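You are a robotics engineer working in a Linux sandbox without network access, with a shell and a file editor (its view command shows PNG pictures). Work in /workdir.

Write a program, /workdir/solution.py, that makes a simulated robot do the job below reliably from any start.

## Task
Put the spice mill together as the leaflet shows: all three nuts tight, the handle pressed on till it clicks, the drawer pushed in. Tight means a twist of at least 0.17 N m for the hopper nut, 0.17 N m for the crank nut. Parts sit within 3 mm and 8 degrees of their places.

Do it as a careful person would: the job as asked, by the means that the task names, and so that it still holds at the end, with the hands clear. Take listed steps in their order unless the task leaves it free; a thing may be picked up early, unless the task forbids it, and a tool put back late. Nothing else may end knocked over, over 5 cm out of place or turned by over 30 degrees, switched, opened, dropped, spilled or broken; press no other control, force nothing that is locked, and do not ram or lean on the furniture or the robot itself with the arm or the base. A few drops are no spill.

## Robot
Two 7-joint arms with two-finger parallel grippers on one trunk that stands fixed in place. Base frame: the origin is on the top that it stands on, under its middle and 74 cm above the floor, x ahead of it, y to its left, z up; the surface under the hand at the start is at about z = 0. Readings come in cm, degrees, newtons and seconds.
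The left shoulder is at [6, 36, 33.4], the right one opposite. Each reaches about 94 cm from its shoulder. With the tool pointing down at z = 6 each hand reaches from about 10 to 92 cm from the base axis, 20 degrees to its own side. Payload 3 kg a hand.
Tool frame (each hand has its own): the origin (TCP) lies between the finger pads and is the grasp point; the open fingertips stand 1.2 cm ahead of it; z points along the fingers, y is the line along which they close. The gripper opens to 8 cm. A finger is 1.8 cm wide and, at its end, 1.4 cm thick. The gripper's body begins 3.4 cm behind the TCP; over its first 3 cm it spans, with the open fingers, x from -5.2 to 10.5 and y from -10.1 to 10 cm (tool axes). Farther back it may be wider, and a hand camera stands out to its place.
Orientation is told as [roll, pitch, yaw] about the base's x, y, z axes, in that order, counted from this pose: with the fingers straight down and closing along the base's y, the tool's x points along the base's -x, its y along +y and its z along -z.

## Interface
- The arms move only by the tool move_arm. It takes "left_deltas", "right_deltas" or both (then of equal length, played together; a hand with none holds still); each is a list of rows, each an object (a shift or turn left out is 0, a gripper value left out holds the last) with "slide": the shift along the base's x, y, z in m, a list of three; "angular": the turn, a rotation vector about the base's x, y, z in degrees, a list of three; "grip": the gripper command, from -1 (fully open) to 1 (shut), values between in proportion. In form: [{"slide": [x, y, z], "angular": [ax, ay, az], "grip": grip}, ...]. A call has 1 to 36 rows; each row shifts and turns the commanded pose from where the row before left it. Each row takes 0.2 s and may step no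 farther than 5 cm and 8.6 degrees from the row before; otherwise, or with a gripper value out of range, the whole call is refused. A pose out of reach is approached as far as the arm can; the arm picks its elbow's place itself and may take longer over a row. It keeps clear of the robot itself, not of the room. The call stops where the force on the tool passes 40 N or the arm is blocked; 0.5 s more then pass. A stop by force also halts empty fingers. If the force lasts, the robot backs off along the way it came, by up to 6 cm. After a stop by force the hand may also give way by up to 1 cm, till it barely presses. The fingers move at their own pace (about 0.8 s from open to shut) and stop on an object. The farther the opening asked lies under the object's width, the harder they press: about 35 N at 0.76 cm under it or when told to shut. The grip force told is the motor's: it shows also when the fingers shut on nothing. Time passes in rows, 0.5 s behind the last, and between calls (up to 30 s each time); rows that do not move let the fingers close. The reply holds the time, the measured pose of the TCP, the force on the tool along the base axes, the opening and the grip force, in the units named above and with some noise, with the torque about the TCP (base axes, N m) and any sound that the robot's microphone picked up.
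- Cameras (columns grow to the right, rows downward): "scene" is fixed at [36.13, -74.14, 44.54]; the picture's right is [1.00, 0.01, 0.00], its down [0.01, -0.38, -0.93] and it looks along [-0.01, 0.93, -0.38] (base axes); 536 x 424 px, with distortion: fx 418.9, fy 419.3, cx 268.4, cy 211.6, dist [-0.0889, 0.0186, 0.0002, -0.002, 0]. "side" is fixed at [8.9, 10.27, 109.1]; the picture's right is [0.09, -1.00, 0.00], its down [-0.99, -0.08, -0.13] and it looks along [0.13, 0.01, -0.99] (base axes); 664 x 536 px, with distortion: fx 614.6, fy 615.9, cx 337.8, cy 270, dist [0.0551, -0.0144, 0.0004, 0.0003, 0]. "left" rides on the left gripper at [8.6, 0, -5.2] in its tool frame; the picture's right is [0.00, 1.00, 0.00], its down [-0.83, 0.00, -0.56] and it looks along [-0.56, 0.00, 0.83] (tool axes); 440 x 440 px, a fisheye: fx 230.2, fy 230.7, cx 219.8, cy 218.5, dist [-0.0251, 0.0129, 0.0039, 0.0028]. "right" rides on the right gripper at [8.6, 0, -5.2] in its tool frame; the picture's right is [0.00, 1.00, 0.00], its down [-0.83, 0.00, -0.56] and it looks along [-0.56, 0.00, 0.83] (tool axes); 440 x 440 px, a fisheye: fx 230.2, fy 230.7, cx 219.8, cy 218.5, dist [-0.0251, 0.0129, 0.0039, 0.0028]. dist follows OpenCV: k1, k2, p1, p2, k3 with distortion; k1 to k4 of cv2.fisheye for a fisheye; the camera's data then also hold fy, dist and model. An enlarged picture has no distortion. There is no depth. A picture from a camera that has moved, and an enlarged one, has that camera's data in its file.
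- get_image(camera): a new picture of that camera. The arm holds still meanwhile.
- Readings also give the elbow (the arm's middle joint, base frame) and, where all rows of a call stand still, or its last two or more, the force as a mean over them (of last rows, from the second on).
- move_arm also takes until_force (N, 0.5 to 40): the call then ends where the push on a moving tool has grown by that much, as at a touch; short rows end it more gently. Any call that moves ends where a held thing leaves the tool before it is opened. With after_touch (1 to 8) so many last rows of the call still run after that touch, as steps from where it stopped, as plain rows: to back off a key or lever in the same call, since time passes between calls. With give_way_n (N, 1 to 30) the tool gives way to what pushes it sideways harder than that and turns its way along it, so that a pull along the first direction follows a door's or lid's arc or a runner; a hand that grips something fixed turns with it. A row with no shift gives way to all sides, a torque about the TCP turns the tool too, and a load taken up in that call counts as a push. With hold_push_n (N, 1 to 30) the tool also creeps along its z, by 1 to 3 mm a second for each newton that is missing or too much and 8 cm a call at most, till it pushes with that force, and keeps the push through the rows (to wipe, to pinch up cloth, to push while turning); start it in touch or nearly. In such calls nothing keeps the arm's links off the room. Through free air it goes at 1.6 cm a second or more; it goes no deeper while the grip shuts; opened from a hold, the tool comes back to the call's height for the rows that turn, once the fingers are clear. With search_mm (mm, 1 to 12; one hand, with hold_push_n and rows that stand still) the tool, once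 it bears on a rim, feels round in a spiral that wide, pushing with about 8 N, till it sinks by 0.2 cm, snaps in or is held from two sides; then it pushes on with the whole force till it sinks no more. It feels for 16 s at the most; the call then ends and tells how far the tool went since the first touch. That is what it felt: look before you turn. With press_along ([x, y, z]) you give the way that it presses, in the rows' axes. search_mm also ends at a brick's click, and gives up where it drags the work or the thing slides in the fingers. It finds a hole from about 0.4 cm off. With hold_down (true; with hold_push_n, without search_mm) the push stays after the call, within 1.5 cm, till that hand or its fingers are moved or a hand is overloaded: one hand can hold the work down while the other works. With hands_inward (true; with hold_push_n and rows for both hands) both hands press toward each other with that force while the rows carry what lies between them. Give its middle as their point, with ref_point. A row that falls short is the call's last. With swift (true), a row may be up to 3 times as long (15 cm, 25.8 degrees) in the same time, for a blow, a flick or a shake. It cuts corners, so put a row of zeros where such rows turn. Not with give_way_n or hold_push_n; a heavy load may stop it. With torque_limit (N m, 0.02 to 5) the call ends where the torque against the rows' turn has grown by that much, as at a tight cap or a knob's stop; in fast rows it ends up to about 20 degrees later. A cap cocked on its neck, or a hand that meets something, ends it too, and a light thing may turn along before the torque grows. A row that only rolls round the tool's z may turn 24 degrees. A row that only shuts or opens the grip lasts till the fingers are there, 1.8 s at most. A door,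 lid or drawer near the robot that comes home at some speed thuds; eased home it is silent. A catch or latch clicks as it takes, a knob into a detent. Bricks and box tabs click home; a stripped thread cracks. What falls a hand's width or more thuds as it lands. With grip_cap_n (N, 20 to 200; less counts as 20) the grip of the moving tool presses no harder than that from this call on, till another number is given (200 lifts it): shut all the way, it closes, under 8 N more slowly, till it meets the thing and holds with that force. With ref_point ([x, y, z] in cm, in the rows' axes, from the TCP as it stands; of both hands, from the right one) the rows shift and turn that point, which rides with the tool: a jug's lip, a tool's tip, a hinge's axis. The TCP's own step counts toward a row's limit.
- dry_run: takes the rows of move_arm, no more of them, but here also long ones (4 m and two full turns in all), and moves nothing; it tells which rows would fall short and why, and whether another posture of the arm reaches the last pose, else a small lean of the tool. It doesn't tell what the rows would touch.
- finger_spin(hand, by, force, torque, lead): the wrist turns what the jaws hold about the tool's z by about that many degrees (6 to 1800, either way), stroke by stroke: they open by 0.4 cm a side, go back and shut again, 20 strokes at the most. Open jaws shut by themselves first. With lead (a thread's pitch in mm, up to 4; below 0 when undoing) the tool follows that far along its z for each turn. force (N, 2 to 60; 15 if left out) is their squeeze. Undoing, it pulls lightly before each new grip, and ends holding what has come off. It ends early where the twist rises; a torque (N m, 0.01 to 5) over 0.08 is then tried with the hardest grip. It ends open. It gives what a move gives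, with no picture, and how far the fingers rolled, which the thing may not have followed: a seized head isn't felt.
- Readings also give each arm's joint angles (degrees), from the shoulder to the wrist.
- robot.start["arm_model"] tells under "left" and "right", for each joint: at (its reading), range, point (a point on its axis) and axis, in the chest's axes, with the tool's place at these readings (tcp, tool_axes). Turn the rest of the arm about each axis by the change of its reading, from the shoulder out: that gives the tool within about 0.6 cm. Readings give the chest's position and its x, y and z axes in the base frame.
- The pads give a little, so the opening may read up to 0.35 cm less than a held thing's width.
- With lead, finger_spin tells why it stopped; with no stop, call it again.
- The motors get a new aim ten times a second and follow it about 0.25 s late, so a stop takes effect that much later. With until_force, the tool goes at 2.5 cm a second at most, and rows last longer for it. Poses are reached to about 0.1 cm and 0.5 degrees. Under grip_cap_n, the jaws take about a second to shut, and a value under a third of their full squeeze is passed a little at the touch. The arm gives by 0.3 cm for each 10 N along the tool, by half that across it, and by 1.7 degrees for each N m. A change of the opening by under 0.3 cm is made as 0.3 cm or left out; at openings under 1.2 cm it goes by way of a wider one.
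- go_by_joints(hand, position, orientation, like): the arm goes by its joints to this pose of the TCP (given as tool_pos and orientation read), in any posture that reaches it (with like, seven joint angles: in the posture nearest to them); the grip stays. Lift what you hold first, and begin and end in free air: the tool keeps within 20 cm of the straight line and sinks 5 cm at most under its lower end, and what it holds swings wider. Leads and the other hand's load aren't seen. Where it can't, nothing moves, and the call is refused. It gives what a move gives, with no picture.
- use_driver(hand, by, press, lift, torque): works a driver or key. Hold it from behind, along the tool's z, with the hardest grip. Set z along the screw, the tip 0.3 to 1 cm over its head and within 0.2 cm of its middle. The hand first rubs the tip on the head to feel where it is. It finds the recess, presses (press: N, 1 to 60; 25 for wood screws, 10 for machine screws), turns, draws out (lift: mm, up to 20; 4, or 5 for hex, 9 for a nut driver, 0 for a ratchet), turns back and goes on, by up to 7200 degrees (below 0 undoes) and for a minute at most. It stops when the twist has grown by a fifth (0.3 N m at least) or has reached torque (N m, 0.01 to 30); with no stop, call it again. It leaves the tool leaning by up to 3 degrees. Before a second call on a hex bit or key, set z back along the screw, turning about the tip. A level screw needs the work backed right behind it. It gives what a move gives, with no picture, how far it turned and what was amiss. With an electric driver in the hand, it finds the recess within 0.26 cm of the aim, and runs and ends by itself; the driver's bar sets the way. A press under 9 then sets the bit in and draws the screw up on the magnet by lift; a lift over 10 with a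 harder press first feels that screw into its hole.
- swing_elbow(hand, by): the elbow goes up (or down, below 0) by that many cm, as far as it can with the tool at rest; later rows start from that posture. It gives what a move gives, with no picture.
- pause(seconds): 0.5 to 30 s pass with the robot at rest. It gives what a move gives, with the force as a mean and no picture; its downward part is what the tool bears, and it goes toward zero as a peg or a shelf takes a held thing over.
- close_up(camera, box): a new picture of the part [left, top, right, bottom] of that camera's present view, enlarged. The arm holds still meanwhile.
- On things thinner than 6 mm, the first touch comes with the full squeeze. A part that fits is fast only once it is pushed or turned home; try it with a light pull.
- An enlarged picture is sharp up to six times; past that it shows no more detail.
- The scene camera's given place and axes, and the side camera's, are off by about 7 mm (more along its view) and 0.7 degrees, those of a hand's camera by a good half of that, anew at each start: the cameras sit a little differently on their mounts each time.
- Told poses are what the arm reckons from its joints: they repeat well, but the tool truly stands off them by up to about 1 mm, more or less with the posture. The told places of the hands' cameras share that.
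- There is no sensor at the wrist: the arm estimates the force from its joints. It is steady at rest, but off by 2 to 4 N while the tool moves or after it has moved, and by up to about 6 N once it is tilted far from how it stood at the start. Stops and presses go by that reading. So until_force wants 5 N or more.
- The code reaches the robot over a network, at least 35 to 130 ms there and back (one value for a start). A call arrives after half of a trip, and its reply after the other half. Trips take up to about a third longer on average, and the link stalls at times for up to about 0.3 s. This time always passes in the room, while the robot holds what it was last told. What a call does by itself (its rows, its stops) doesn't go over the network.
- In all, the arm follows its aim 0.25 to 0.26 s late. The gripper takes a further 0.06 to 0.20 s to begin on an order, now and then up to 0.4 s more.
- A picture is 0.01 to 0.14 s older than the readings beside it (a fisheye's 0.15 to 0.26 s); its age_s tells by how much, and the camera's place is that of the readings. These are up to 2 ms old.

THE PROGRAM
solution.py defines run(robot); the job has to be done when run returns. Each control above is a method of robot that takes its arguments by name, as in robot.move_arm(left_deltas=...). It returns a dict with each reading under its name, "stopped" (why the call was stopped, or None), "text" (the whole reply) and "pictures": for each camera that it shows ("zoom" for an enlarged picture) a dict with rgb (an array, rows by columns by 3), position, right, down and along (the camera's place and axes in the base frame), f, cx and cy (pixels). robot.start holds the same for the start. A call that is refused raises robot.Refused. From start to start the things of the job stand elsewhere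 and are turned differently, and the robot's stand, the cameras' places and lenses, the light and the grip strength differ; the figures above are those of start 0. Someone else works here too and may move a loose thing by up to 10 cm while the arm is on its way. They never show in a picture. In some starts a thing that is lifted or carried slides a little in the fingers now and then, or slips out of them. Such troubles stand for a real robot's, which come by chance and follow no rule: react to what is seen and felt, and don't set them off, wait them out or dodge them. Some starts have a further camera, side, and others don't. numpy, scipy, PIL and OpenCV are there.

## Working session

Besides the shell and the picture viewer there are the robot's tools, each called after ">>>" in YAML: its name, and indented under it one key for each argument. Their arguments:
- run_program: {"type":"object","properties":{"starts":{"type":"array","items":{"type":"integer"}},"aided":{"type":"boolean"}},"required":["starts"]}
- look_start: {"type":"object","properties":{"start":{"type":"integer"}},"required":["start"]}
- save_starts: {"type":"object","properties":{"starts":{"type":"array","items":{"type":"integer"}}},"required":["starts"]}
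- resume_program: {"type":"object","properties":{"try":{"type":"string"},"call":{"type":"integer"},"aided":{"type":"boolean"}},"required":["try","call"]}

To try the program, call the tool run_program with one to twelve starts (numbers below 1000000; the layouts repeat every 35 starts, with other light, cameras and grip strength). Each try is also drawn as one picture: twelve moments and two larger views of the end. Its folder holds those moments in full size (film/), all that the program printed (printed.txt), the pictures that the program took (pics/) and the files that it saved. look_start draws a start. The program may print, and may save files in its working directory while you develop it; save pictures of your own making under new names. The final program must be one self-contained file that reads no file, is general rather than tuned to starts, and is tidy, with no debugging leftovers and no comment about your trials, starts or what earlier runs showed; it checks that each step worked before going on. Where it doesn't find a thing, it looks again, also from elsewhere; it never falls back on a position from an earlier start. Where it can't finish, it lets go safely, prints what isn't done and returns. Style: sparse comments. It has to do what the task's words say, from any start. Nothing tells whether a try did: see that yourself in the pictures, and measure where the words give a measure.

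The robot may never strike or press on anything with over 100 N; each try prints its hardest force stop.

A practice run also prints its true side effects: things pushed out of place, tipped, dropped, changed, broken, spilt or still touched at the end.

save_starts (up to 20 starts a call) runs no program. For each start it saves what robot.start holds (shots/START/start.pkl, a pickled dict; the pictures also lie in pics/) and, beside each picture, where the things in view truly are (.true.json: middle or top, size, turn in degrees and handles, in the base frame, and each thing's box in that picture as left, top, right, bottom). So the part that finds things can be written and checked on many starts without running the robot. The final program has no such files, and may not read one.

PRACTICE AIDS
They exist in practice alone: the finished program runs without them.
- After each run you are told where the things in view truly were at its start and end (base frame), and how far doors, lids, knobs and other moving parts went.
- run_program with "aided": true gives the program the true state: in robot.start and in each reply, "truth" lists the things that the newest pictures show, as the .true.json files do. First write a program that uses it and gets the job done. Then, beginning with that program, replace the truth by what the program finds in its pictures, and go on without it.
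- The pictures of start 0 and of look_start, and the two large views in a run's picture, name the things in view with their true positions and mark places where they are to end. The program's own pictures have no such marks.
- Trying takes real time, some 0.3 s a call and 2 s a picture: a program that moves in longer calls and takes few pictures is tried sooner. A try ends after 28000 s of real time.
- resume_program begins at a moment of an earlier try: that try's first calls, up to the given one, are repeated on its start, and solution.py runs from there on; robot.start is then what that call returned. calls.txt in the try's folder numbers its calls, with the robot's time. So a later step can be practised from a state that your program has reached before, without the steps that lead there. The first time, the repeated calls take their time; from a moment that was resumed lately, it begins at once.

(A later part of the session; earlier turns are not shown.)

```bash
cd /workdir; ls; wc -l src/*.py tools/*.py
```

```text
cal0.pkl
cal1.pkl
dims.pkl
pics
runs
shots
solution.py
src
src_old1
start0
tools
truth_all.json
v
    94 src/a_geom.py
   229 src/b_arm.py
   274 src/c_eye.py
   172 src/d_parts.py
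   183 src/e_robot.py
    95 src/f_look.py
   247 src/g_move.py
   298 src/h_steps.py
   196 src/i_drawer.py
    77 src/k_run.py
    56 tools/base.py
    15 tools/build.py
    30 tools/bundle.py
    74 tools/dbg.py
   101 tools/dims.py
    52 tools/fake.py
    31 tools/kin.py
    44 tools/lib.py
    12 tools/m.py
    26 tools/map.py
    10 tools/mont.py
    19 tools/ov_arm.py
    10 tools/t_a.py
    17 tools/t_b.py
    19 tools/t_cal.py
    19 tools/t_case.py
    12 tools/t_fing.py
     7 tools/t_plan.py
     7 tools/x_0.py
    38 tools/x_1.py
    18 tools/x_2.py
    24 tools/x_3.py
    44 tools/x_cal.py
    45 tools/x_explore.py
  2595 total
```

```bash
cd /workdir; cat src/a_geom.py src/b_arm.py
```

```text
"""Assembles the spice mill with two arms. Lengths are in cm, angles in degrees."""
import collections
import contextlib
import copy
import itertools

import cv2
import numpy as np
from scipy.spatial.transform import Rotation

X, Y, Z = np.eye(3)
DOWN = np.diag([-1.0, 1.0, -1.0, 1.0])
HANDS = ('left', 'right')


class Failed(Exception):
    """A step did not work out."""


# ---------------------------------------------------------------- geometry

def best(scored):
    return scored[0]


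def norm(v):
    return np.linalg.norm(v, axis=-1)


def unit(v):
    return v / (norm(v)[..., None] + 1e-12)


def wrap(angle, period=360):
    return (angle + period / 2) % period - period / 2


def about(axis, angle):
    """Rotation matrices about the coordinate axis 0, 1 or 2."""
    a = np.radians(angle)
    j, k = (axis + 1) % 3, (axis + 2) % 3
    R = np.zeros(np.shape(a) + (3, 3))
    R[..., axis, axis] = 1
    R[..., j, j] = R[..., k, k] = np.cos(a)
    R[..., k, j] = np.sin(a)
    R[..., j, k] = -np.sin(a)
    return R


def frame(p, R):
    T = np.eye(4)
    T[:3, :3], T[:3, 3] = R, p
    return T


def at(x=0.0, y=0.0, z=0.0, yaw=0.0, pitch=0.0, roll=0.0):
    return frame((x, y, z), about(2, yaw) @ about(1, pitch) @ about(0, roll))


def inv(T):
    return frame(-T[:3, 3] @ T[:3, :3], T[:3, :3].T)


def apply(T, points):
    return np.asarray(points, float) @ T[:3, :3].T + T[:3, 3]


def shifted(T, by):
    return frame(T[:3, 3] + by, T[:3, :3])


def turn(vector):
    return Rotation.from_rotvec(vector, degrees=True).as_matrix()


def turn_between(A, B):
    return Rotation.from_matrix(B[:3, :3] @ A[:3, :3].T).as_rotvec(degrees=True)


def angle_between(a, b):
    return np.degrees(np.arctan2(norm(np.cross(a, b)), np.dot(a, b)))


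def heading(v):
    return np.degrees(np.arctan2(v[1], v[0]))


def yaw_of(T):
    return heading(T[:3, 0])


def blend(A, B, s):
    return frame(A[:3, 3] + s * (B[:3, 3] - A[:3, 3]), turn(s * turn_between(A, B)) @ A[:3, :3])


# ---------------------------------------------------------------- arm model

LINKS = np.array([[0, 0, 0], [0, 0, 0], [0, 0, 0], [8.25, 0, 31.6], [-8.25, 0, 38.4], [0, 0, 0], [-8.8, 0, 20.7]])


def bead(a, b, radius, count):
    return [(*p, radius) for p in np.linspace(a, b, count)]


# Spheres (x, y, z, radius) in the frame of each joint; the last frame is the tool's.
LINK_SPHERES = {
    0: bead((0, -6, 0), (0, 6, 0), 6.8, 3),
    2: bead((0, 0, 9), (0, 0, 22), 6.5, 3),
    3: bead((0, -5.5, 0), (0, 5.5, 0), 6.8, 3) + bead((-8.25, 0, 8), (-8.25, 0, 16), 6.5, 2),
    4: bead((0, 0, -16), (0, 0, -8), 7.0, 2) + bead((0, -6, 0), (0, 6, 0), 5.4, 4),
    6: bead((0, 0, -24.5), (0, 0, -14), 5.0, 3) + bead((0, -6, -12.5), (0, 6, -12.5), 3.6, 2)
    + bead((0, -7.3, -8.2), (0, 7.3, -8.2), 3.4, 6) + bead((0, -8.4, -5.3), (0, 8.4, -5.3), 2.3, 11)
    + [(-3.6, 0, -7.6, 2.4), (5.5, 0, -8.2, 1.6), (9.2, 0, -6.2, 2.0)],
}
OWNER = np.concatenate([[link] * len(spheres) for link, spheres in LINK_SPHERES.items()])
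LINK_RADII = np.concatenate([np.array(spheres)[:, 3] for spheres in LINK_SPHERES.values()])


def finger_spheres(width):
    shape = [(-0.4, 0.7, 0.6, 0.7), (0.4, 0.7, 0.6, 0.7), (0, 0.9, -0.6, 1.0), (0, 1.5, -2.2, 1.3)]
    return np.array([(x, side * (width / 2 + y), z, r) for side in (-1, 1) for x, y, z, r in shape])


class Kinematics:
    def __init__(self, model, chest):
        self.shoulder = chest + model['point'][0]
        limit = np.array([125, 100, 115, 176, 166, 155, 166])[:, None]
        self.range = np.clip(np.array(model['range'], float), -limit, limit)
        self.sign = np.where(np.arange(7) % 2, 1.0, np.sign(model['axis'][0][2]))

    def frames(self, q):
        b = np.asarray(q, float) * self.sign
        p, R, out = self.shoulder + np.zeros(b.shape[:-1] + (3,)), np.eye(3), []
        for i in range(7):
            p = p + R @ LINKS[i]
            R = R @ about(2 - i % 2, b[..., i])
            out.append((p, R))
        return out

    def tool(self, q):
        return frame(*self.frames(q)[-1])

    def slack(self, q):
        return np.minimum(q - self.range[:, 0], self.range[:, 1] - q)

    def postures(self, T, step=3.0):
        """All joint angles that put the tool at T, sampled along the last joint."""
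        last = np.arange(*self.range[6], step) * self.sign[6]
        b7 = np.tile(last, 4)
        wrist_side, shoulder_side = np.repeat([[1, 1, -1, -1], [1, -1, 1, -1]], len(last), axis=1)
        R6 = T[:3, :3] @ about(2, -b7)
        wrist = T[:3, 3] - self.shoulder - R6 @ LINKS[6]
        upper, fore = norm(LINKS[3]), norm(LINKS[4])
        with np.errstate(invalid='ignore'):
            b4 = np.degrees(np.arccos((norm(wrist) ** 2 - upper ** 2 - fore ** 2) / (2 * upper * fore)))
            b4 += angle_between(LINKS[3], LINKS[4])
            v4 = about(1, -b4) @ LINKS[3] + LINKS[4]
            v6 = np.einsum('nji,nj->ni', R6, wrist)
            sin5 = -v6[:, 1] / v4[:, 0]
            cos5 = wrist_side * np.sqrt(1 - sin5 ** 2)
        b5 = np.degrees(np.arctan2(sin5, cos5))
        b6 = np.degrees(np.arctan2(v4[:, 0] * cos5, v4[:, 2]) - np.arctan2(v6[:, 0], v6[:, 2]))
        b6 = wrap(b6 - 70) + 70
        R3 = R6 @ about(1, -b6) @ about(2, -b5) @ about(1, -b4) * shoulder_side[:, None, None]
        b1 = np.degrees(np.arctan2(R3[:, 1, 2], R3[:, 0, 2]))
        b2 = shoulder_side * np.degrees(np.arccos(np.clip(R3[:, 2, 2] * shoulder_side, -1, 1)))
        b3 = np.degrees(np.arctan2(R3[:, 2, 1], -R3[:, 2, 0]))
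        q = np.c_[b1, b2, b3, b4, b5, b6, b7] * self.sign
        return q[(self.slack(q) > 2).all(1)]

    def awkwardness(self, q):
        near_limit = np.maximum(0, 1 - self.slack(q) / [20, 20, 20, 10, 20, 15, 20]) ** 2
        stretched = np.maximum(0, 65 - q[..., 3]) / 25
        return (q[..., 0] / 90) ** 4 + (q[..., 2] / 70) ** 2 + (q[..., 4] / 110) ** 2 + 2 * near_limit.sum(-1) + stretched ** 2

    def spheres(self, q, extra):
        """Centres and radii that cover the arm, with extra spheres riding on the tool."""
        frames = self.frames(np.atleast_2d(q))
        centres = []
        for link, spheres in (*LINK_SPHERES.items(), (6, extra)):
            p, R = frames[link]
            centres.append(p[:, None] + np.asarray(spheres)[:, :3] @ R.transpose(0, 2, 1))
        return np.concatenate(centres, 1), np.r_[LINK_RADII, extra[:, 3]]


def block(T, half, rounding=0.0):
    """A box about T with rounded upright edges; a cylinder where the rounding is its half width."""
    return T, np.array(half, float), rounding


def block_distance(blk, points):
    T, half, rounding = blk
    d = np.abs((points - T[:3, 3]) @ T[:3, :3]) - half
    dx, dy = d[..., 0] + rounding, d[..., 1] + rounding
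    flat = np.hypot(np.maximum(dx, 0), np.maximum(dy, 0)) + np.minimum(np.maximum(dx, dy), 0) - rounding
    return np.hypot(np.maximum(flat, 0), np.maximum(d[..., 2], 0)) + np.minimum(np.maximum(flat, d[..., 2]), 0)


def stand_blocks(shoulders):
    blocks = [block(at(z=5), (5.8, 5.8, 5), 5.8), block(at(-2.5, 0, 11.3), (11, 3.2, 2.2)),
              block(at(-12.8, 0, 48, pitch=-19.5), (2.5, 2.5, 40), 2.5)]
    for x, y, _ in shoulders:
        blocks += [block(at(x, y, 14), (6.5, 6.5, 14), 6.5), block(at(x - 3.5, y, 7.5), (13.5, 10, 7.5), 10)]
    return blocks


class Room:
    """What one arm has to keep clear of, and the search for postures and paths in it."""

    def __init__(self, arm, extra, blocks, stand, other):
        self.arm, self.extra, self.blocks, self.stand, self.other = arm, extra, blocks, stand, other

    def clearance(self, q):
        c, r = self.arm.spheres(q, self.extra)
        owner = np.r_[OWNER, [7] * len(self.extra)]
        gap = np.where(owner < 7, c[..., 2] - r, 9.0)
        for blk in self.blocks:
            gap = np.minimum(gap, block_distance(blk, c) - r)
        gap -= np.where(owner < 6, 1.5, 0.0)
        far, near = owner >= 3, owner <= 2
        for blk in self.stand:
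            gap[:, far] = np.minimum(gap[:, far], block_distance(blk, c[:, far]) - r[far] - 0.3)
        wrist = (owner >= 4) & (np.arange(len(r)) > np.argmax(owner == 4) + 1)
        own = norm(c[:, wrist, None] - c[:, None, near]) - r[wrist, None] - r[near]
        oc, orad = self.other
        square = (c ** 2).sum(-1)[..., None] + (oc ** 2).sum(-1) - 2 * c @ oc.T
        other = np.sqrt(np.maximum(square, 0)) - r[:, None] - orad - 1.0
        return np.minimum(gap.min(1), np.minimum(own.min((1, 2)), other.min((1, 2))))

    def follow(self, poses, start=None, roomy=1.5):
        """Best continuous postures through these tool poses as (cost, postures), or None."""
        steps = [poses[0]]
        for A, B in zip(poses, poses[1:]):
            count = int(max(norm(B[:3, 3] - A[:3, 3]) / 3, norm(turn_between(A, B)) / 15)) + 1
            steps += [blend(A, B, (i + 1) / count) for i in range(count)]
        chain = self.arm.postures(steps[0], 6.0) if start is None else np.array([start])
        chain = chain[np.argsort(self.arm.awkwardness(chain))[:40], None]
        for T in steps[1:]:
            options = self.arm.postures(T)
            if not len(options) or not len(chain):
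                return None
            jump = norm(chain[:, -1, None] - options)
            chain = np.concatenate([chain, options[jump.argmin(1), None]], 1)[jump.min(1) < 32]
        if not len(chain):
            return None
        cost = self.arm.awkwardness(chain).max(1)
        order = np.argsort(cost)
        for pick in (order[:3], order[3::2]):
            if len(pick):
                gap = self.clearance(chain[pick].reshape(-1, 7)).reshape(len(pick), -1).min(1)
                total = np.where(gap > 0, cost[pick] + 2 * np.maximum(0, 1 - gap / roomy) ** 2, np.inf)
                if np.isfinite(total.min()):
                    return total.min(), chain[pick[total.argmin()]]
        return None

    def path(self, start, goal, margin=2.0):
        """Joint waypoints from start to goal."""
        ends = np.minimum(self.clearance(np.array([start, goal])) - 0.15, margin)

        def free(a, b):
            q = np.linspace(a, b, int(np.abs(b - a) @ [1, 1, 0.8, 0.8, 0.4, 0.4, 0.2] / 2) + 2)
            need = np.minimum(ends[0] + 0.04 * norm(q - start), ends[1] + 0.04 * norm(q - goal))
            need = np.minimum(need, margin)
            return all((self.clearance(q[s]) >= need[s]).all() for s in (slice(None, None, 7), slice(None)))

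        if free(start, goal):
            return [goal]
        raised = [self.raised(q) for q in (start, goal)]
        for a, b in sorted(itertools.product(*raised), key=lambda ab: norm(ab[0] - start) + norm(ab[1] - goal)):
            if free(start, a) and free(b, goal) and free(a, b):
                return self.shortened([start, a, b, goal], free)
        return self.shortened(self.grow(start, goal, raised, free), free)

    def raised(self, q):
        T, out = self.arm.tool(q), [q]
        outward = unit((T[:3, 3] - self.arm.shoulder) * (1, 1, 0))
        for by in (6 * Z, 14 * Z, 24 * Z, 8 * Z + 10 * outward):
            options = self.arm.postures(shifted(T, by))
            if len(options):
                out.append(options[norm(options - q).argmin()])
        return out

    def grow(self, start, goal, raised, free):
        """Two random trees that grow toward each other."""
        rng = np.random.default_rng(0)
        trees = [[(root, None)] + [(q, 0) for q in more[1:] if free(root, q)]
                 for root, more in zip((start, goal), raised)]

        def extend(tree, aim, steps):
            index = norm(np.array([q for q, _ in tree]) - aim).argmin()
            for _ in range(steps):
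                q = tree[index][0]
                new = q + (aim - q) * min(1, 30 / (norm(aim - q) + 1e-9))
                if not free(q, new):
                    break
                tree.append((new, index))
                index = len(tree) - 1
                if norm(new - aim) < 1e-6:
                    break
            return index

        def branch(tree, index):
            return [] if index is None else [tree[index][0]] + branch(tree, tree[index][1])

        for i in range(700):
            aim = start + rng.uniform() * (goal - start) + rng.normal(0, 20 + i / 10, 7)
            aim = np.clip(aim, self.arm.range[:, 0] + 6, np.minimum(self.arm.range[:, 1] - 6, 168))
            aim[5] = min(aim[5], 130)
            a, b = i % 2, 1 - i % 2
            tips = {a: extend(trees[a], aim, 2)}
            tips[b] = extend(trees[b], trees[a][tips[a]][0], 20)
            if norm(trees[0][tips[0]][0] - trees[1][tips[1]][0]) < 1e-6:
                return branch(trees[0], tips[0])[::-1] + branch(trees[1], tips[1])[1:]
        raise Failed('no free path')

    @staticmethod
    def shortened(points, free):
        out, i = [], 0
        while i < len(points) - 1:
            i = next(j for j in range(len(points) - 1, i, -1) if j == i + 1 or free(points[i], points[j]))
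            out.append(points[i])
        return out
```

```bash
cd /workdir; cat src/c_eye.py src/d_parts.py
```

```text
# ---------------------------------------------------------------- pictures and model fitting

class View:
    """A picture with its camera; mount corrects the camera's told place."""

    def __init__(self, picture, mount=np.eye(4)):
        self.rgb = picture['rgb']
        axes = Rotation.from_matrix(np.c_[picture['right'], picture['down'], picture['along']]).as_matrix()
        self.told, self.mount = frame(picture['position'], axes), mount
        self.focal = np.array([picture['f'], picture.get('fy', picture['f'])])
        self.centre = np.array([picture['cx'], picture['cy']])
        self.lens, self.dist = picture.get('model'), picture.get('dist')
        self.size = np.array(self.rgb.shape[1::-1])
        self.slopes = {}

    @property
    def pose(self):
        return self.told @ self.mount

    def pixels(self, local):
        xy, z = local[..., :2], local[..., 2:]
        if self.lens == 'fisheye':
            r = norm(xy)[..., None] + 1e-9
            t = np.arctan2(r, z)
            xy = xy / r * t * np.polyval([*self.dist[::-1], 1], t * t)
        else:
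            xy = xy / np.maximum(z, 1e-3)
            if self.dist is not None:
                xy = xy * np.polyval([self.dist[1], self.dist[0], 1], np.minimum(norm(xy)[..., None] ** 2, 2))
        return xy * self.focal + self.centre

    def project(self, points):
        return self.pixels(apply(inv(self.pose), points))

    def inside(self, uv, border=3):
        return ((uv > border) & (uv < self.size - 1 - border)).all(-1)

    def slope(self, blur):
        """Colour gradients along the columns and the rows."""
        if blur not in self.slopes:
            image = cv2.GaussianBlur(np.log(self.rgb.astype(np.float32) + 25), (0, 0), blur)
            self.slopes[blur] = [cv2.Sobel(image, cv2.CV_32F, *d, scale=blur * 2.5 / 8) for d in ((1, 0), (0, 1))]
        return self.slopes[blur]

    def ridges(self, spread):
        """Edge strength for eight directions, shrunk so that a pixel is about this spread; and its scale."""
        shrink = 2 ** int(np.clip(np.log2(spread / 1.2), 0, 3))
        if ('ridges', shrink) not in self.slopes:
            gx, gy = self.slope(1.0 if shrink < 4 else 2.0)
            xx, xy, yy = ((a * b).mean(2) for a, b in ((gx, gx), (gx, gy), (gy, gy)))
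            layers = []
            for a in np.arange(8) * np.pi / 8:
                across = np.maximum(xx * np.cos(a) ** 2 + xy * np.sin(2 * a) + yy * np.sin(a) ** 2, 0)
                layer = saturate(np.sqrt(across), 2 * np.sqrt(np.maximum(xx + yy - across, 0))).astype(np.float32)
                layer = cv2.dilate(layer, np.ones((shrink | 1, shrink | 1), np.uint8))[::shrink, ::shrink]
                layers.append(np.pad(cv2.GaussianBlur(layer, (0, 0), 0.8), 1))
            self.slopes['ridges', shrink] = np.array(layers)
        return self.slopes['ridges', shrink], shrink

    def contrast(self, uv, normal, blur):
        """Step in log brightness across and along lines through these pixels."""
        gx, gy = (sample(g, uv) for g in self.slope(blur))
        nx, ny = normal[..., :1], normal[..., 1:]
        return norm(gx * nx + gy * ny) / 3 ** 0.5, norm(gy * nx - gx * ny) / 3 ** 0.5


def sample(image, uv):
    flat = uv.reshape(-1, 2).astype(np.float32)
    padded = np.r_[flat, np.zeros((-len(flat) % 1024, 2), np.float32)].reshape(-1, 1024, 2)
    values = cv2.remap(image, padded, None, cv2.INTER_LINEAR)
    return values.reshape(-1, *image.shape[2:])[:len(flat)].reshape(uv.shape[:-1] + image.shape[2:])


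def saturate(across, along, level=0.06):
    square = np.maximum(across - 0.7 * along, 0) ** 2
    return square / (square + level ** 2)


class Mesh:
    """Surfaces, each stretched over closed loops with equally many points, and loops marked on them."""

    def __init__(self, *surfaces, marks=()):
        triangles, edges, normals = [], [], []
        for loop in marks:
            edges.append(np.stack([loop, np.roll(loop, -1, 0)], 1))
            normals.append(np.tile([X, Y], (len(loop), 1, 1)))
        for loops in surfaces:
            a = np.array(loops, float)
            b = np.roll(a, -1, 1)
            n = np.cross(b[1:] - a[:-1], a[1:] - b[:-1])
            n = np.where(norm(n)[..., None] > 1e-9, unit(n), np.nan)
            triangles += [np.stack(t, 2).reshape(-1, 3, 3) for t in ((a[:-1], b[:-1], b[1:]), (a[:-1], b[1:], a[1:]))]
            for ends, sides in (((a[1:-1], b[1:-1]), (n[:-1], n[1:])), ((a[:-1], a[1:]), (np.roll(n, 1, 1), n))):
                edges.append(np.stack(ends, 2).reshape(-1, 2, 3))
                normals.append(np.stack(sides, 2).reshape(-1, 2, 3))
        triangles, edges, normals = map(np.concatenate, (triangles, edges, normals))
        self.triangles = triangles[norm(np.cross(*(triangles[:, 1:] - triangles[:, :1]).transpose(1, 0, 2))) > 1e-6]
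        bend = (normals[:, 0] * normals[:, 1]).sum(-1)
        keep = (bend < 0.9999) & (norm(edges[:, 1] - edges[:, 0]) > 1e-4)
        self.edges, self.normals, self.sharp = edges[keep], normals[keep], bend[keep] < 0.55
        self.points = np.unique(self.triangles.reshape(-1, 3).round(2), axis=0)

    def joined(self, other, T):
        both = copy.copy(self)
        for name in ('triangles', 'edges', 'points'):
            setattr(both, name, np.r_[getattr(self, name), apply(T, getattr(other, name))])
        both.normals, both.sharp = np.r_[self.normals, other.normals @ T[:3, :3].T], np.r_[self.sharp, other.sharp]
        return both

    def hides(self, eye, points):
        corners = (self.triangles - eye).transpose(0, 2, 1)
        corners = corners[np.abs(np.linalg.det(corners)) > 1e-6]
        rays = (points - eye).astype(np.float32)
        a, b, c = (rays @ row.T for row in np.linalg.inv(corners).astype(np.float32).transpose(1, 0, 2))
        return ((np.minimum(np.minimum(a, b), c) > -1e-4) & (a + b + c > 1 + 0.08 / norm(rays)[:, None])).any(1)

    def outline(self, eye):
        """The creases and the contour edges as seen from eye."""
        facing = np.einsum('eij,ej->ei', self.normals, self.edges.mean(1) - eye)
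        return self.edges[self.sharp | (facing.prod(1) < 0)]


def traced(view, mesh, T, screens=(), count=300):
    """Points and tangents on the outline that shows in this view, less what the screens (mesh, pose) hide."""
    eye = view.pose[:3, 3]
    edges = mesh.outline(apply(inv(T), eye))
    run = edges[:, 1] - edges[:, 0]
    seen = norm(np.cross(run, unit(edges.mean(1) - apply(inv(T), eye)))) + 1e-6
    end = np.cumsum(seen)
    s = (np.arange(10 * count) + 0.5) * end[-1] / (10 * count)
    i = np.searchsorted(end, s)
    points, tangents = edges[i, 1] - run[i] * ((end[i] - s) / seen[i])[:, None], unit(run[i])
    keep = np.flatnonzero(view.inside(view.project(apply(T, points))))
    keep = keep[::len(keep) // (2 * count) + 1]
    for screen, S in ((mesh, T), *screens):
        keep = keep[~screen.hides(apply(inv(S), eye), apply(inv(S) @ T, points[keep]))]
    return points[keep], tangents[keep]


def drawn(view, T, points, tangents):
    uv = view.project(apply(T, points))
    run = unit(view.project(apply(T, points + 0.01 * tangents)) - uv)
    return uv, run[:, ::-1] * (1, -1)


def matched(view, uv, normal, reach):
    """Offset to the likeliest edge on each normal, and its weight."""
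    blur = 1.0 if reach < 5 else 2.0
    t = np.arange(-int(2.5 * reach / blur) - 2, int(2.5 * reach / blur) + 3) * blur
    across, along = view.contrast(uv[:, None] + t[:, None] * normal[:, None], normal[:, None], blur)
    peak = (across[:, 1:-1] >= across[:, 2:]) & (across[:, 1:-1] > across[:, :-2])
    worth = (saturate(across, along) * (1 + np.minimum(across, 0.5)) * np.exp(-t * t / 2 / reach ** 2))[:, 1:-1] * peak
    rows, i = np.arange(len(uv)), worth.argmax(1)
    a, b, c = (across[rows, i + k] for k in range(3))
    return t[i + 1] + blur * np.clip((a - c) / (2 * (a - 2 * b + c) - 1e-9), -0.5, 0.5), worth[rows, i]


def nudge(x):
    return frame(x[:3], turn(x[3:]))


def fit(views, mesh, pose_of, spread, reach=0.4, screens=(), count=300, mount_of=None, start=None):
    """Finds the parameters, each with this spread about zero, that lay the mesh on the views' edges.

    pose_of(x, view) gives the mesh's pose; returns x and the share of the outline that is seen.
    """
    spread = np.array(spread, float)
    x = np.zeros(len(spread)) if start is None else np.array(start, float)

    def pose(x, view):
        if mount_of:
            view.mount = mount_of(x)
        return pose_of(x, view)

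    for stage, share in enumerate((1, 0.7, 0.5, 0.35, 0.25, 0.15, 0.1, 0.05, 0.0, 0.0, 0.0)):
        if stage in (0, 4, 8):
            lines = [traced(v, mesh, pose(x, v), screens(v) if callable(screens) else screens, count) for v in views]
        H, g, found = np.diag(spread ** -2.0), -x / spread ** 2, [np.zeros(20)]
        for view, (points, tangents) in zip(views, lines):
            if len(points) < 5:
                continue
            T = pose(x, view)
            uv, normal = drawn(view, T, points, tangents)
            pixels = max(1.3, share * reach * view.focal[0] / norm(apply(T, points[0]) - view.pose[:3, 3]))
            offset, weight = matched(view, uv, normal, pixels)
            J = np.stack([((view.project(apply(pose(x + d, view), points)) - uv) * normal).sum(1) / 1e-3
                          for d in 1e-3 * np.eye(len(x))], 1)
            found.append(np.minimum(weight, 1))
            weight = weight * 60 / count / pixels ** 2
            H, g = H + J.T @ (J * weight[:, None]), g + J.T @ (weight * offset)
        x = x + np.linalg.solve(H, g)
    for view in views:
        pose(x, view)
    return x, np.concatenate(found).mean()


def grid(reach, step, axes=(X, Y)):
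    steps = np.arange(-int(reach / step), int(reach / step) + 1) * step
    shifts = np.array(list(itertools.product(steps, repeat=len(axes)))) @ np.array(axes)
    return shifts[norm(shifts) <= reach + 1e-6]


def search(view, mesh, poses, shifts, step, screens=(), keep=1):
    """The poses, each tried with all these shifts, whose outlines best meet the view's edges, as (score, pose)."""
    eye, found = view.pose, []
    layers, shrink = view.ridges(step * view.focal[0] / norm(poses[0][:3, 3] - eye[:3, 3]))
    for T in poses:
        points, tangents = traced(view, mesh, T, screens, 90)
        if len(points) < 10:
            continue
        normal = drawn(view, T, points, tangents)[1]
        way = np.round(np.arctan2(normal[:, 1], normal[:, 0]) * 8 / np.pi).astype(int) % 8
        local = apply(inv(eye) @ T, points).astype(np.float32) + (shifts @ eye[:3, :3]).astype(np.float32)[:, None]
        cells = np.clip(view.pixels(local) / shrink + 1.5, 0, np.array(layers.shape[:0:-1]) - 1).astype(int)
        score = layers[way, cells[..., 1], cells[..., 0]].sum(1) / (len(points) + 5)
        for _ in range(keep):
            best = score.argmax()
            found.append((score[best], shifted(T, shifts[best])))
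            score = np.where(norm(shifts - shifts[best]) > 2.1 * step, score, 0)
    return sorted(found, key=lambda item: -item[0])[:keep]


def refine(views, mesh, T, spread, reach=0.3, screens=(), axes=np.eye(3), pivot=(0, 0, 0)):
    """Fits a pose near T; spread is that of the shifts along and the turns about these axes."""
    centre = apply(T, pivot)

    def pose_of(x, _=None):
        R = turn(axes @ x[3:])
        return frame(centre + axes @ x[:3] + R @ (T[:3, 3] - centre), R @ T[:3, :3])

    x, score = fit(views, mesh, pose_of, np.maximum(spread, 1e-3), reach, screens)
    return score, pose_of(x)


def lifted(outline, z):
    return np.c_[outline, np.full(len(outline), z)]


def circle(radius, x=0.0, count=36):
    a = np.linspace(0, 2 * np.pi, count, endpoint=False)
    return np.c_[x + radius * np.cos(a), radius * np.sin(a)]


def oblong(hx, hy, rounding=0.0, x=0.0, y=0.0):
    arc = np.linspace(0, 90, 6) if rounding else np.array([45.0])
    a = np.radians(np.concatenate([arc + 90 * k for k in range(4)]))
    corner = np.repeat([(1, 1), (-1, 1), (-1, -1), (1, -1)], len(arc), 0) * (hx - rounding, hy - rounding)
    return corner + rounding * np.c_[np.cos(a), np.sin(a)] + (x, y)


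def polygon(angles, sides):
    """Where rays at these angles meet a convex outline given by its sides (heading, distance)."""
    a, (normal, distance) = np.radians(angles), np.array(sides, float).T
    r = 1 / (np.cos(a[:, None] - np.radians(normal)) / distance).max(1)
    return np.c_[r * np.cos(a), r * np.sin(a)]


def regular(angles, count, distance):
    return polygon(angles, [(360 / count * k, distance) for k in range(count)])


def stack(*layers):
    return [lifted(outline, z) for outline, z in layers]


def prism(outline, low, high):
    middle = 0 * outline + outline.mean(0)
    return stack((middle, low), (outline, low), (outline, high), (middle, high))


def lathe(*profile, x=0.0, count=36):
    return stack(*[(circle(r, x, count), z) for r, z in profile])


# ---------------------------------------------------------------- the parts
# Each part's frame has its origin on its axis, level with its foot. Fronts face -y.

CASE_TOP, BEARING, STUD_X, STUD_TOP, FRONT, SILL = 8.6, 6.42, 7.2, 10.5, -5.49, 1.0


def on_front(half_width, low, high):
    return apply(at(0, FRONT, roll=90), lifted(oblong(half_width, (high - low) / 2, y=(high + low) / 2), 0))


def case_mesh():
    corner = heading((8.65, -FRONT))
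    angles = np.sort(np.r_[0:360:10, corner, 180 - corner, 180 + corner, 360 - corner])
    body = polygon(angles, [(0, 8.65), (90, -FRONT), (180, 8.65), (270, -FRONT)])
    pocket, bore = regular(angles, 6, 2.15), 1.7 * unit(body)
    wood = stack((0.9 * body, SILL), (body, SILL), (body, CASE_TOP), (pocket * 1.043, CASE_TOP),
                 (pocket, CASE_TOP - 0.1), (pocket, 6.9), (bore, 6.9), (bore, 5.5))
    studs = [lathe((0.3, CASE_TOP), (0.3, STUD_TOP - 0.1), (0.22, STUD_TOP), (0, STUD_TOP), x=x, count=16)
             for x in (STUD_X, -STUD_X)]
    return Mesh(prism(oblong(9.49, 6.6, 0.3), 0.2, 0.8), wood, prism(oblong(2.5, 0.81), 5.6, BEARING), *studs,
                marks=[lifted(circle(0.48), BEARING), lifted(pocket, CASE_TOP - 0.1),
                       on_front(4.28, SILL, 4.55), on_front(4.0, 4.95, 6.55)])


def hopper_mesh():
    quarter = np.array([(8.7, 0.84), (8.62, 1.13), (8.42, 1.38), (8.16, 1.53), (2.9, 2.85)])
    half = np.r_[quarter, quarter[::-1] * (-1, 1)]
    holes = [lifted(circle(0.36, x, 16), 0.47) for x in (STUD_X, -STUD_X)]
    bowl = lathe((2.85, 0.47), (2.76, 0.47), (3.6, 4.5), (3.3, 4.5), (2.46, 0.47))
    return Mesh(prism(np.r_[half, -half], 0, 0.47), bowl,
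                marks=[lifted(oblong(3.18, 0.9), 4.5), lifted(circle(0.55), 4.5), *holes])


def spindle_mesh():
    return Mesh(lathe((0, 0), (0.25, 0), (0.33, 0.1), (0.33, 0.95), (1.3, 0.95), (1.3, 1.62), (0.665, 3.58),
                      (0.5, 3.58), (0.5, 8.9), (0, 8.9), count=24),
                prism(oblong(0.354, 0.354), 8.9, 9.68),
                lathe((0.293, 9.68), (0.293, 10.7), (0.21, 10.78), (0, 10.78), count=16))


def ring_mesh():
    flats = regular(np.arange(0, 360, 10), 6, 2.1)
    return Mesh(stack((0.9 * flats, 0), (flats, 0), (flats, 2.4), (circle(1.65), 2.4), (circle(1.28), 1.2),
                      (circle(1.45), 0), (0.9 * flats, 0)), marks=[lifted(circle(1.28), 1.2)])


def crank_mesh():
    hub, tip = oblong(4.63, 0.89, 0.42, 3.59), oblong(4.63, 0.89, 0.7, 3.59)
    return Mesh(prism(np.r_[tip[:6], hub[6:18], tip[18:]], 0, 0.78),
                lathe((0.4, 0.78), (0.4, 2.28), (0.3, 2.38), (0, 2.38), x=STUD_X, count=16),
                marks=[lifted(oblong(0.385, 0.385), 0.78)])


def drawer_mesh():
    outer, inner = oblong(4.17, 4.7, 0.25, y=4.7), oblong(3.85, 4.38, 0.05, y=4.7)
    middle = 0 * outer + (0, 4.7)
    knob = lathe((0.45, 0), (0.45, 0.8), (0.87, 1.18), (0.87, 1.98), (0, 1.98), count=24)
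    return Mesh(stack((middle, 0), (outer, 0), (outer, 3.25), (inner, 3.25), (inner, 0.4), (middle, 0.4)),
                prism(oblong(4.78, 0.37, y=-0.5), 0, 3.75), apply(at(0, -0.87, 1.92, roll=90), knob))


def washer(radius, hole, height, bevel):
    return Mesh(lathe((0.9, 0), (radius - bevel, 0), (radius, bevel), (radius, height - bevel),
                      (radius - bevel, height), (hole, height), (hole, 0), (0.9, 0)))


def post(radius, low, high, x=0.0, y=0.0):
    return block(at(x, y, (low + high) / 2), (radius, radius, (high - low) / 2), radius)


def slab(hx, hy, low, high, x=0.0, y=0.0):
    return block(at(x, y, (low + high) / 2), (hx, hy, (high - low) / 2))


def across(width, z, yaws=range(0, 360, 20), x=0.0, y=0.0):
    """Holds (frame, width): the pads meet at the frame's origin, closing along its y."""
    return [(at(x, y, z, yaw), width) for yaw in yaws]


def endwise(width):
    return [(at(z=width / 2, roll=roll), width) for roll in (90, -90)]


class Kind:
    """A part's shape and how it is handled.

    The mesh is to see it by, the blocks to avoid it and the spheres to carry it. A turn by period maps it on
    itself (0: any turn). It is fitted by one of its holds and may be shifted about by the spare ones too.
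    Besides upright it can lie in the rests given as (pitch, roll).
    """

    def __init__(self, name, mesh, blocks, spheres=(), period=360, holds=(), spare=(), rests=()):
        self.name, self.mesh, self.blocks, self.period = name, mesh, blocks, period
        self.holds, self.spare = list(holds), list(spare)
        self.spheres = np.array(spheres, float).reshape(-1, 4)
        self.middle = (mesh.points.min(0) + mesh.points.max(0)) / 2
        self.radius = norm(mesh.points - self.middle).max()
        self.rests = []
        for pitch, roll in ((0, 0), *rests):
            T = at(pitch=pitch, roll=roll)
            self.rests.append(shifted(T, -np.r_[apply(T, self.middle)[:2], apply(T, mesh.points)[:, 2].min()]))


CASE = Kind('case', case_mesh(),
            [slab(9.5, 6.6, 0, SILL), slab(8.7, 5.5, 0, CASE_TOP), post(0.3, 8, STUD_TOP, STUD_X),
             post(0.3, 8, STUD_TOP, -STUD_X)])
HOLDER = Kind('holder', Mesh(prism(oblong(3, 3), 0, 1.8)), [slab(3, 3, 0, 1.8)], period=90)
SPINDLE = Kind('spindle', spindle_mesh(), [post(1.3, 1, 3), post(0.5, 0, 9), post(0.35, 9, 10.8)],
               [(0, 0, 1.5, 1.5)] + bead((0, 0, 4), (0, 0, 10), 0.7, 4), 90,
               across(1.0, 7.65, range(0, 360, 30)), rests=[(96.3, 0)])
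RING = Kind('burr ring', ring_mesh(), [post(2.4, 0, 2.4)], [(*p, 1.2, 1.2) for p in circle(1.3, count=6)], 60,
            across(4.2, 1.75, range(30, 360, 60)), endwise(2.4), [(90, 0), (180, 0)])
HOPPER = Kind('hopper', hopper_mesh(), [slab(8.7, 1.9, 0, 0.5), slab(5.5, 2.8, 0, 0.5), post(3.6, 0, 4.5)],
              [(0, 0, 3.3, 3.3)] + [(x, y, 1, 1) for x in (-7.8, -5.5, 5.5, 7.8) for y in (-1, 1)], 180,
              across(1.8, 4.3, (0, 180)) + across(7.0, 4.4), rests=[(0, 99.5), (180, 0)])
NUT = Kind('hopper nut', washer(1.25, 0.32, 1.3, 0.07), [post(1.25, 0, 1.3)], [(0, 0, 1.2, 1.2)], 0,
           across(2.4, 1.0), rests=[(90, 0)])
COLLAR = Kind('collar', washer(1.2, 0.535, 1.1, 0.06), [post(1.2, 0, 1.1)], [(0, 0, 1.2, 1.2)], 0,
              across(2.35, 1.0), rests=[(90, 0)])
CRANK = Kind('crank', crank_mesh(), [slab(4.65, 0.9, 0, 0.8, 3.6), post(0.4, 0, 2.4, STUD_X)],
             bead((-0.2, 0, 0.9), (7.4, 0, 0.9), 0.9, 6), 360, across(1.78, 1.0, (0, 180), x=1.6),
             across(1.78, 0.5, (0, 180), x=4) + across(0.8, 1.9, (60, 90, 120, 240, 270, 300), x=STUD_X),
             [(0, 90), (0, -90), (-11.4, 180)])
CAP = Kind('crank nut', Mesh(lathe((0, 1.4), (0.32, 1.4), (0.32, 0), (1.25, 0), (1.25, 1.24), (1.11, 1.68),
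                                   (0.65, 1.9), (0, 2.0)), marks=[lifted(circle(1.11), 1.68)]),
           [post(1.25, 0, 2)], [(0, 0, 1.25, 1.25)], 0, across(2.4, 1.0), rests=[(90, 0), (180, 0)])
HANDLE = Kind('handle', Mesh(lathe((0, 1.7), (0.41, 1.7), (0.41, 0), (0.96, 0), (1.21, 0.8), (1.315, 1.9),
                                   (1.3, 3.0), (0.77, 3.5), (0, 3.52))),
              [post(1.3, 0, 3.5)], [(0, 0, 1.2, 1.15), (0, 0, 2.3, 1.25)], 0,
              across(2.6, 2.3), endwise(3.5), [(94, 0), (180, 0)])
DRAWER = Kind('drawer', drawer_mesh(),
              [slab(4.2, 4.7, 0, 3.3, y=4.7), slab(4.8, 0.45, 0, 3.8, y=-0.45), slab(0.9, 1, 1, 2.8, y=-1.9)],
              [(x, y, 1.8, 1.8) for x in (-3, 0, 3) for y in (0.5, 3, 5.5, 8)], 360,
              across(1.74, 1.92, (90, 270), y=-2.45),
              across(0.32, 2.5, (90, 270), 4, 3.5) + across(0.32, 2.5, (90, 270), -4, 3.5)
              + across(0.32, 2.5, (0, 180), 0, 9.24), [(90, 0), (-90, 0), (180, 0)])
MILL = Kind('mill', CASE.mesh, CASE.blocks + [post(3.6, 8, 13.1), post(1.3, 8, 17.2), slab(8.5, 1.3, 8, 10.5),
                                              slab(4.2, 0.9, 14.3, 15.2, 4), post(1.35, 15, 18.6, STUD_X)])
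LEAFLET = Kind('leaflet', Mesh(apply(at(roll=54.5), prism(oblong(21, 16.2, y=16.2), -0.3, 0))),
               [block(at(roll=54.5) @ at(0, 16.2, -1), (21.5, 16.6, 1.4)), slab(15, 5, 0, 12, y=15),
                slab(150, 5, 0, 150, y=27)])


class Part:
    """A thing on the table; once it is fitted, seat is its pose on the case."""

    def __init__(self, kind, pose=None):
        self.kind, self.pose, self.seat, self.tried = kind, pose, None, []

    def grudge(self, hand, grasp):
        """An extra cost for grasps like those already tried."""
        return sum(0.4 for h, g in self.tried if h is hand and norm(turn_between(g, grasp)) < 25)

    @property
    def middle(self):
        return apply(self.pose, self.kind.middle)

    @property
    def points(self):
        return apply(self.pose, self.kind.mesh.points)

    @property
    def blocks(self):
        return [(self.pose @ T, half, rounding) for T, half, rounding in self.kind.blocks]


def gripper_mesh(width):
    fingers = [prism(oblong(hx, hy, y=side * (width / 2 + y)), low, high) for side in (-1, 1)
               for hx, hy, y, low, high in ((1.0, 0.72, 0.66, -0.7, 1.25), (1.15, 0.8, 1.5, -1.8, -0.6), (1.2, 1.0, 1.9, -4, -1.7))]
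    return Mesh(*fingers, prism(oblong(2.1, 10.2), -9, -3.3))
```

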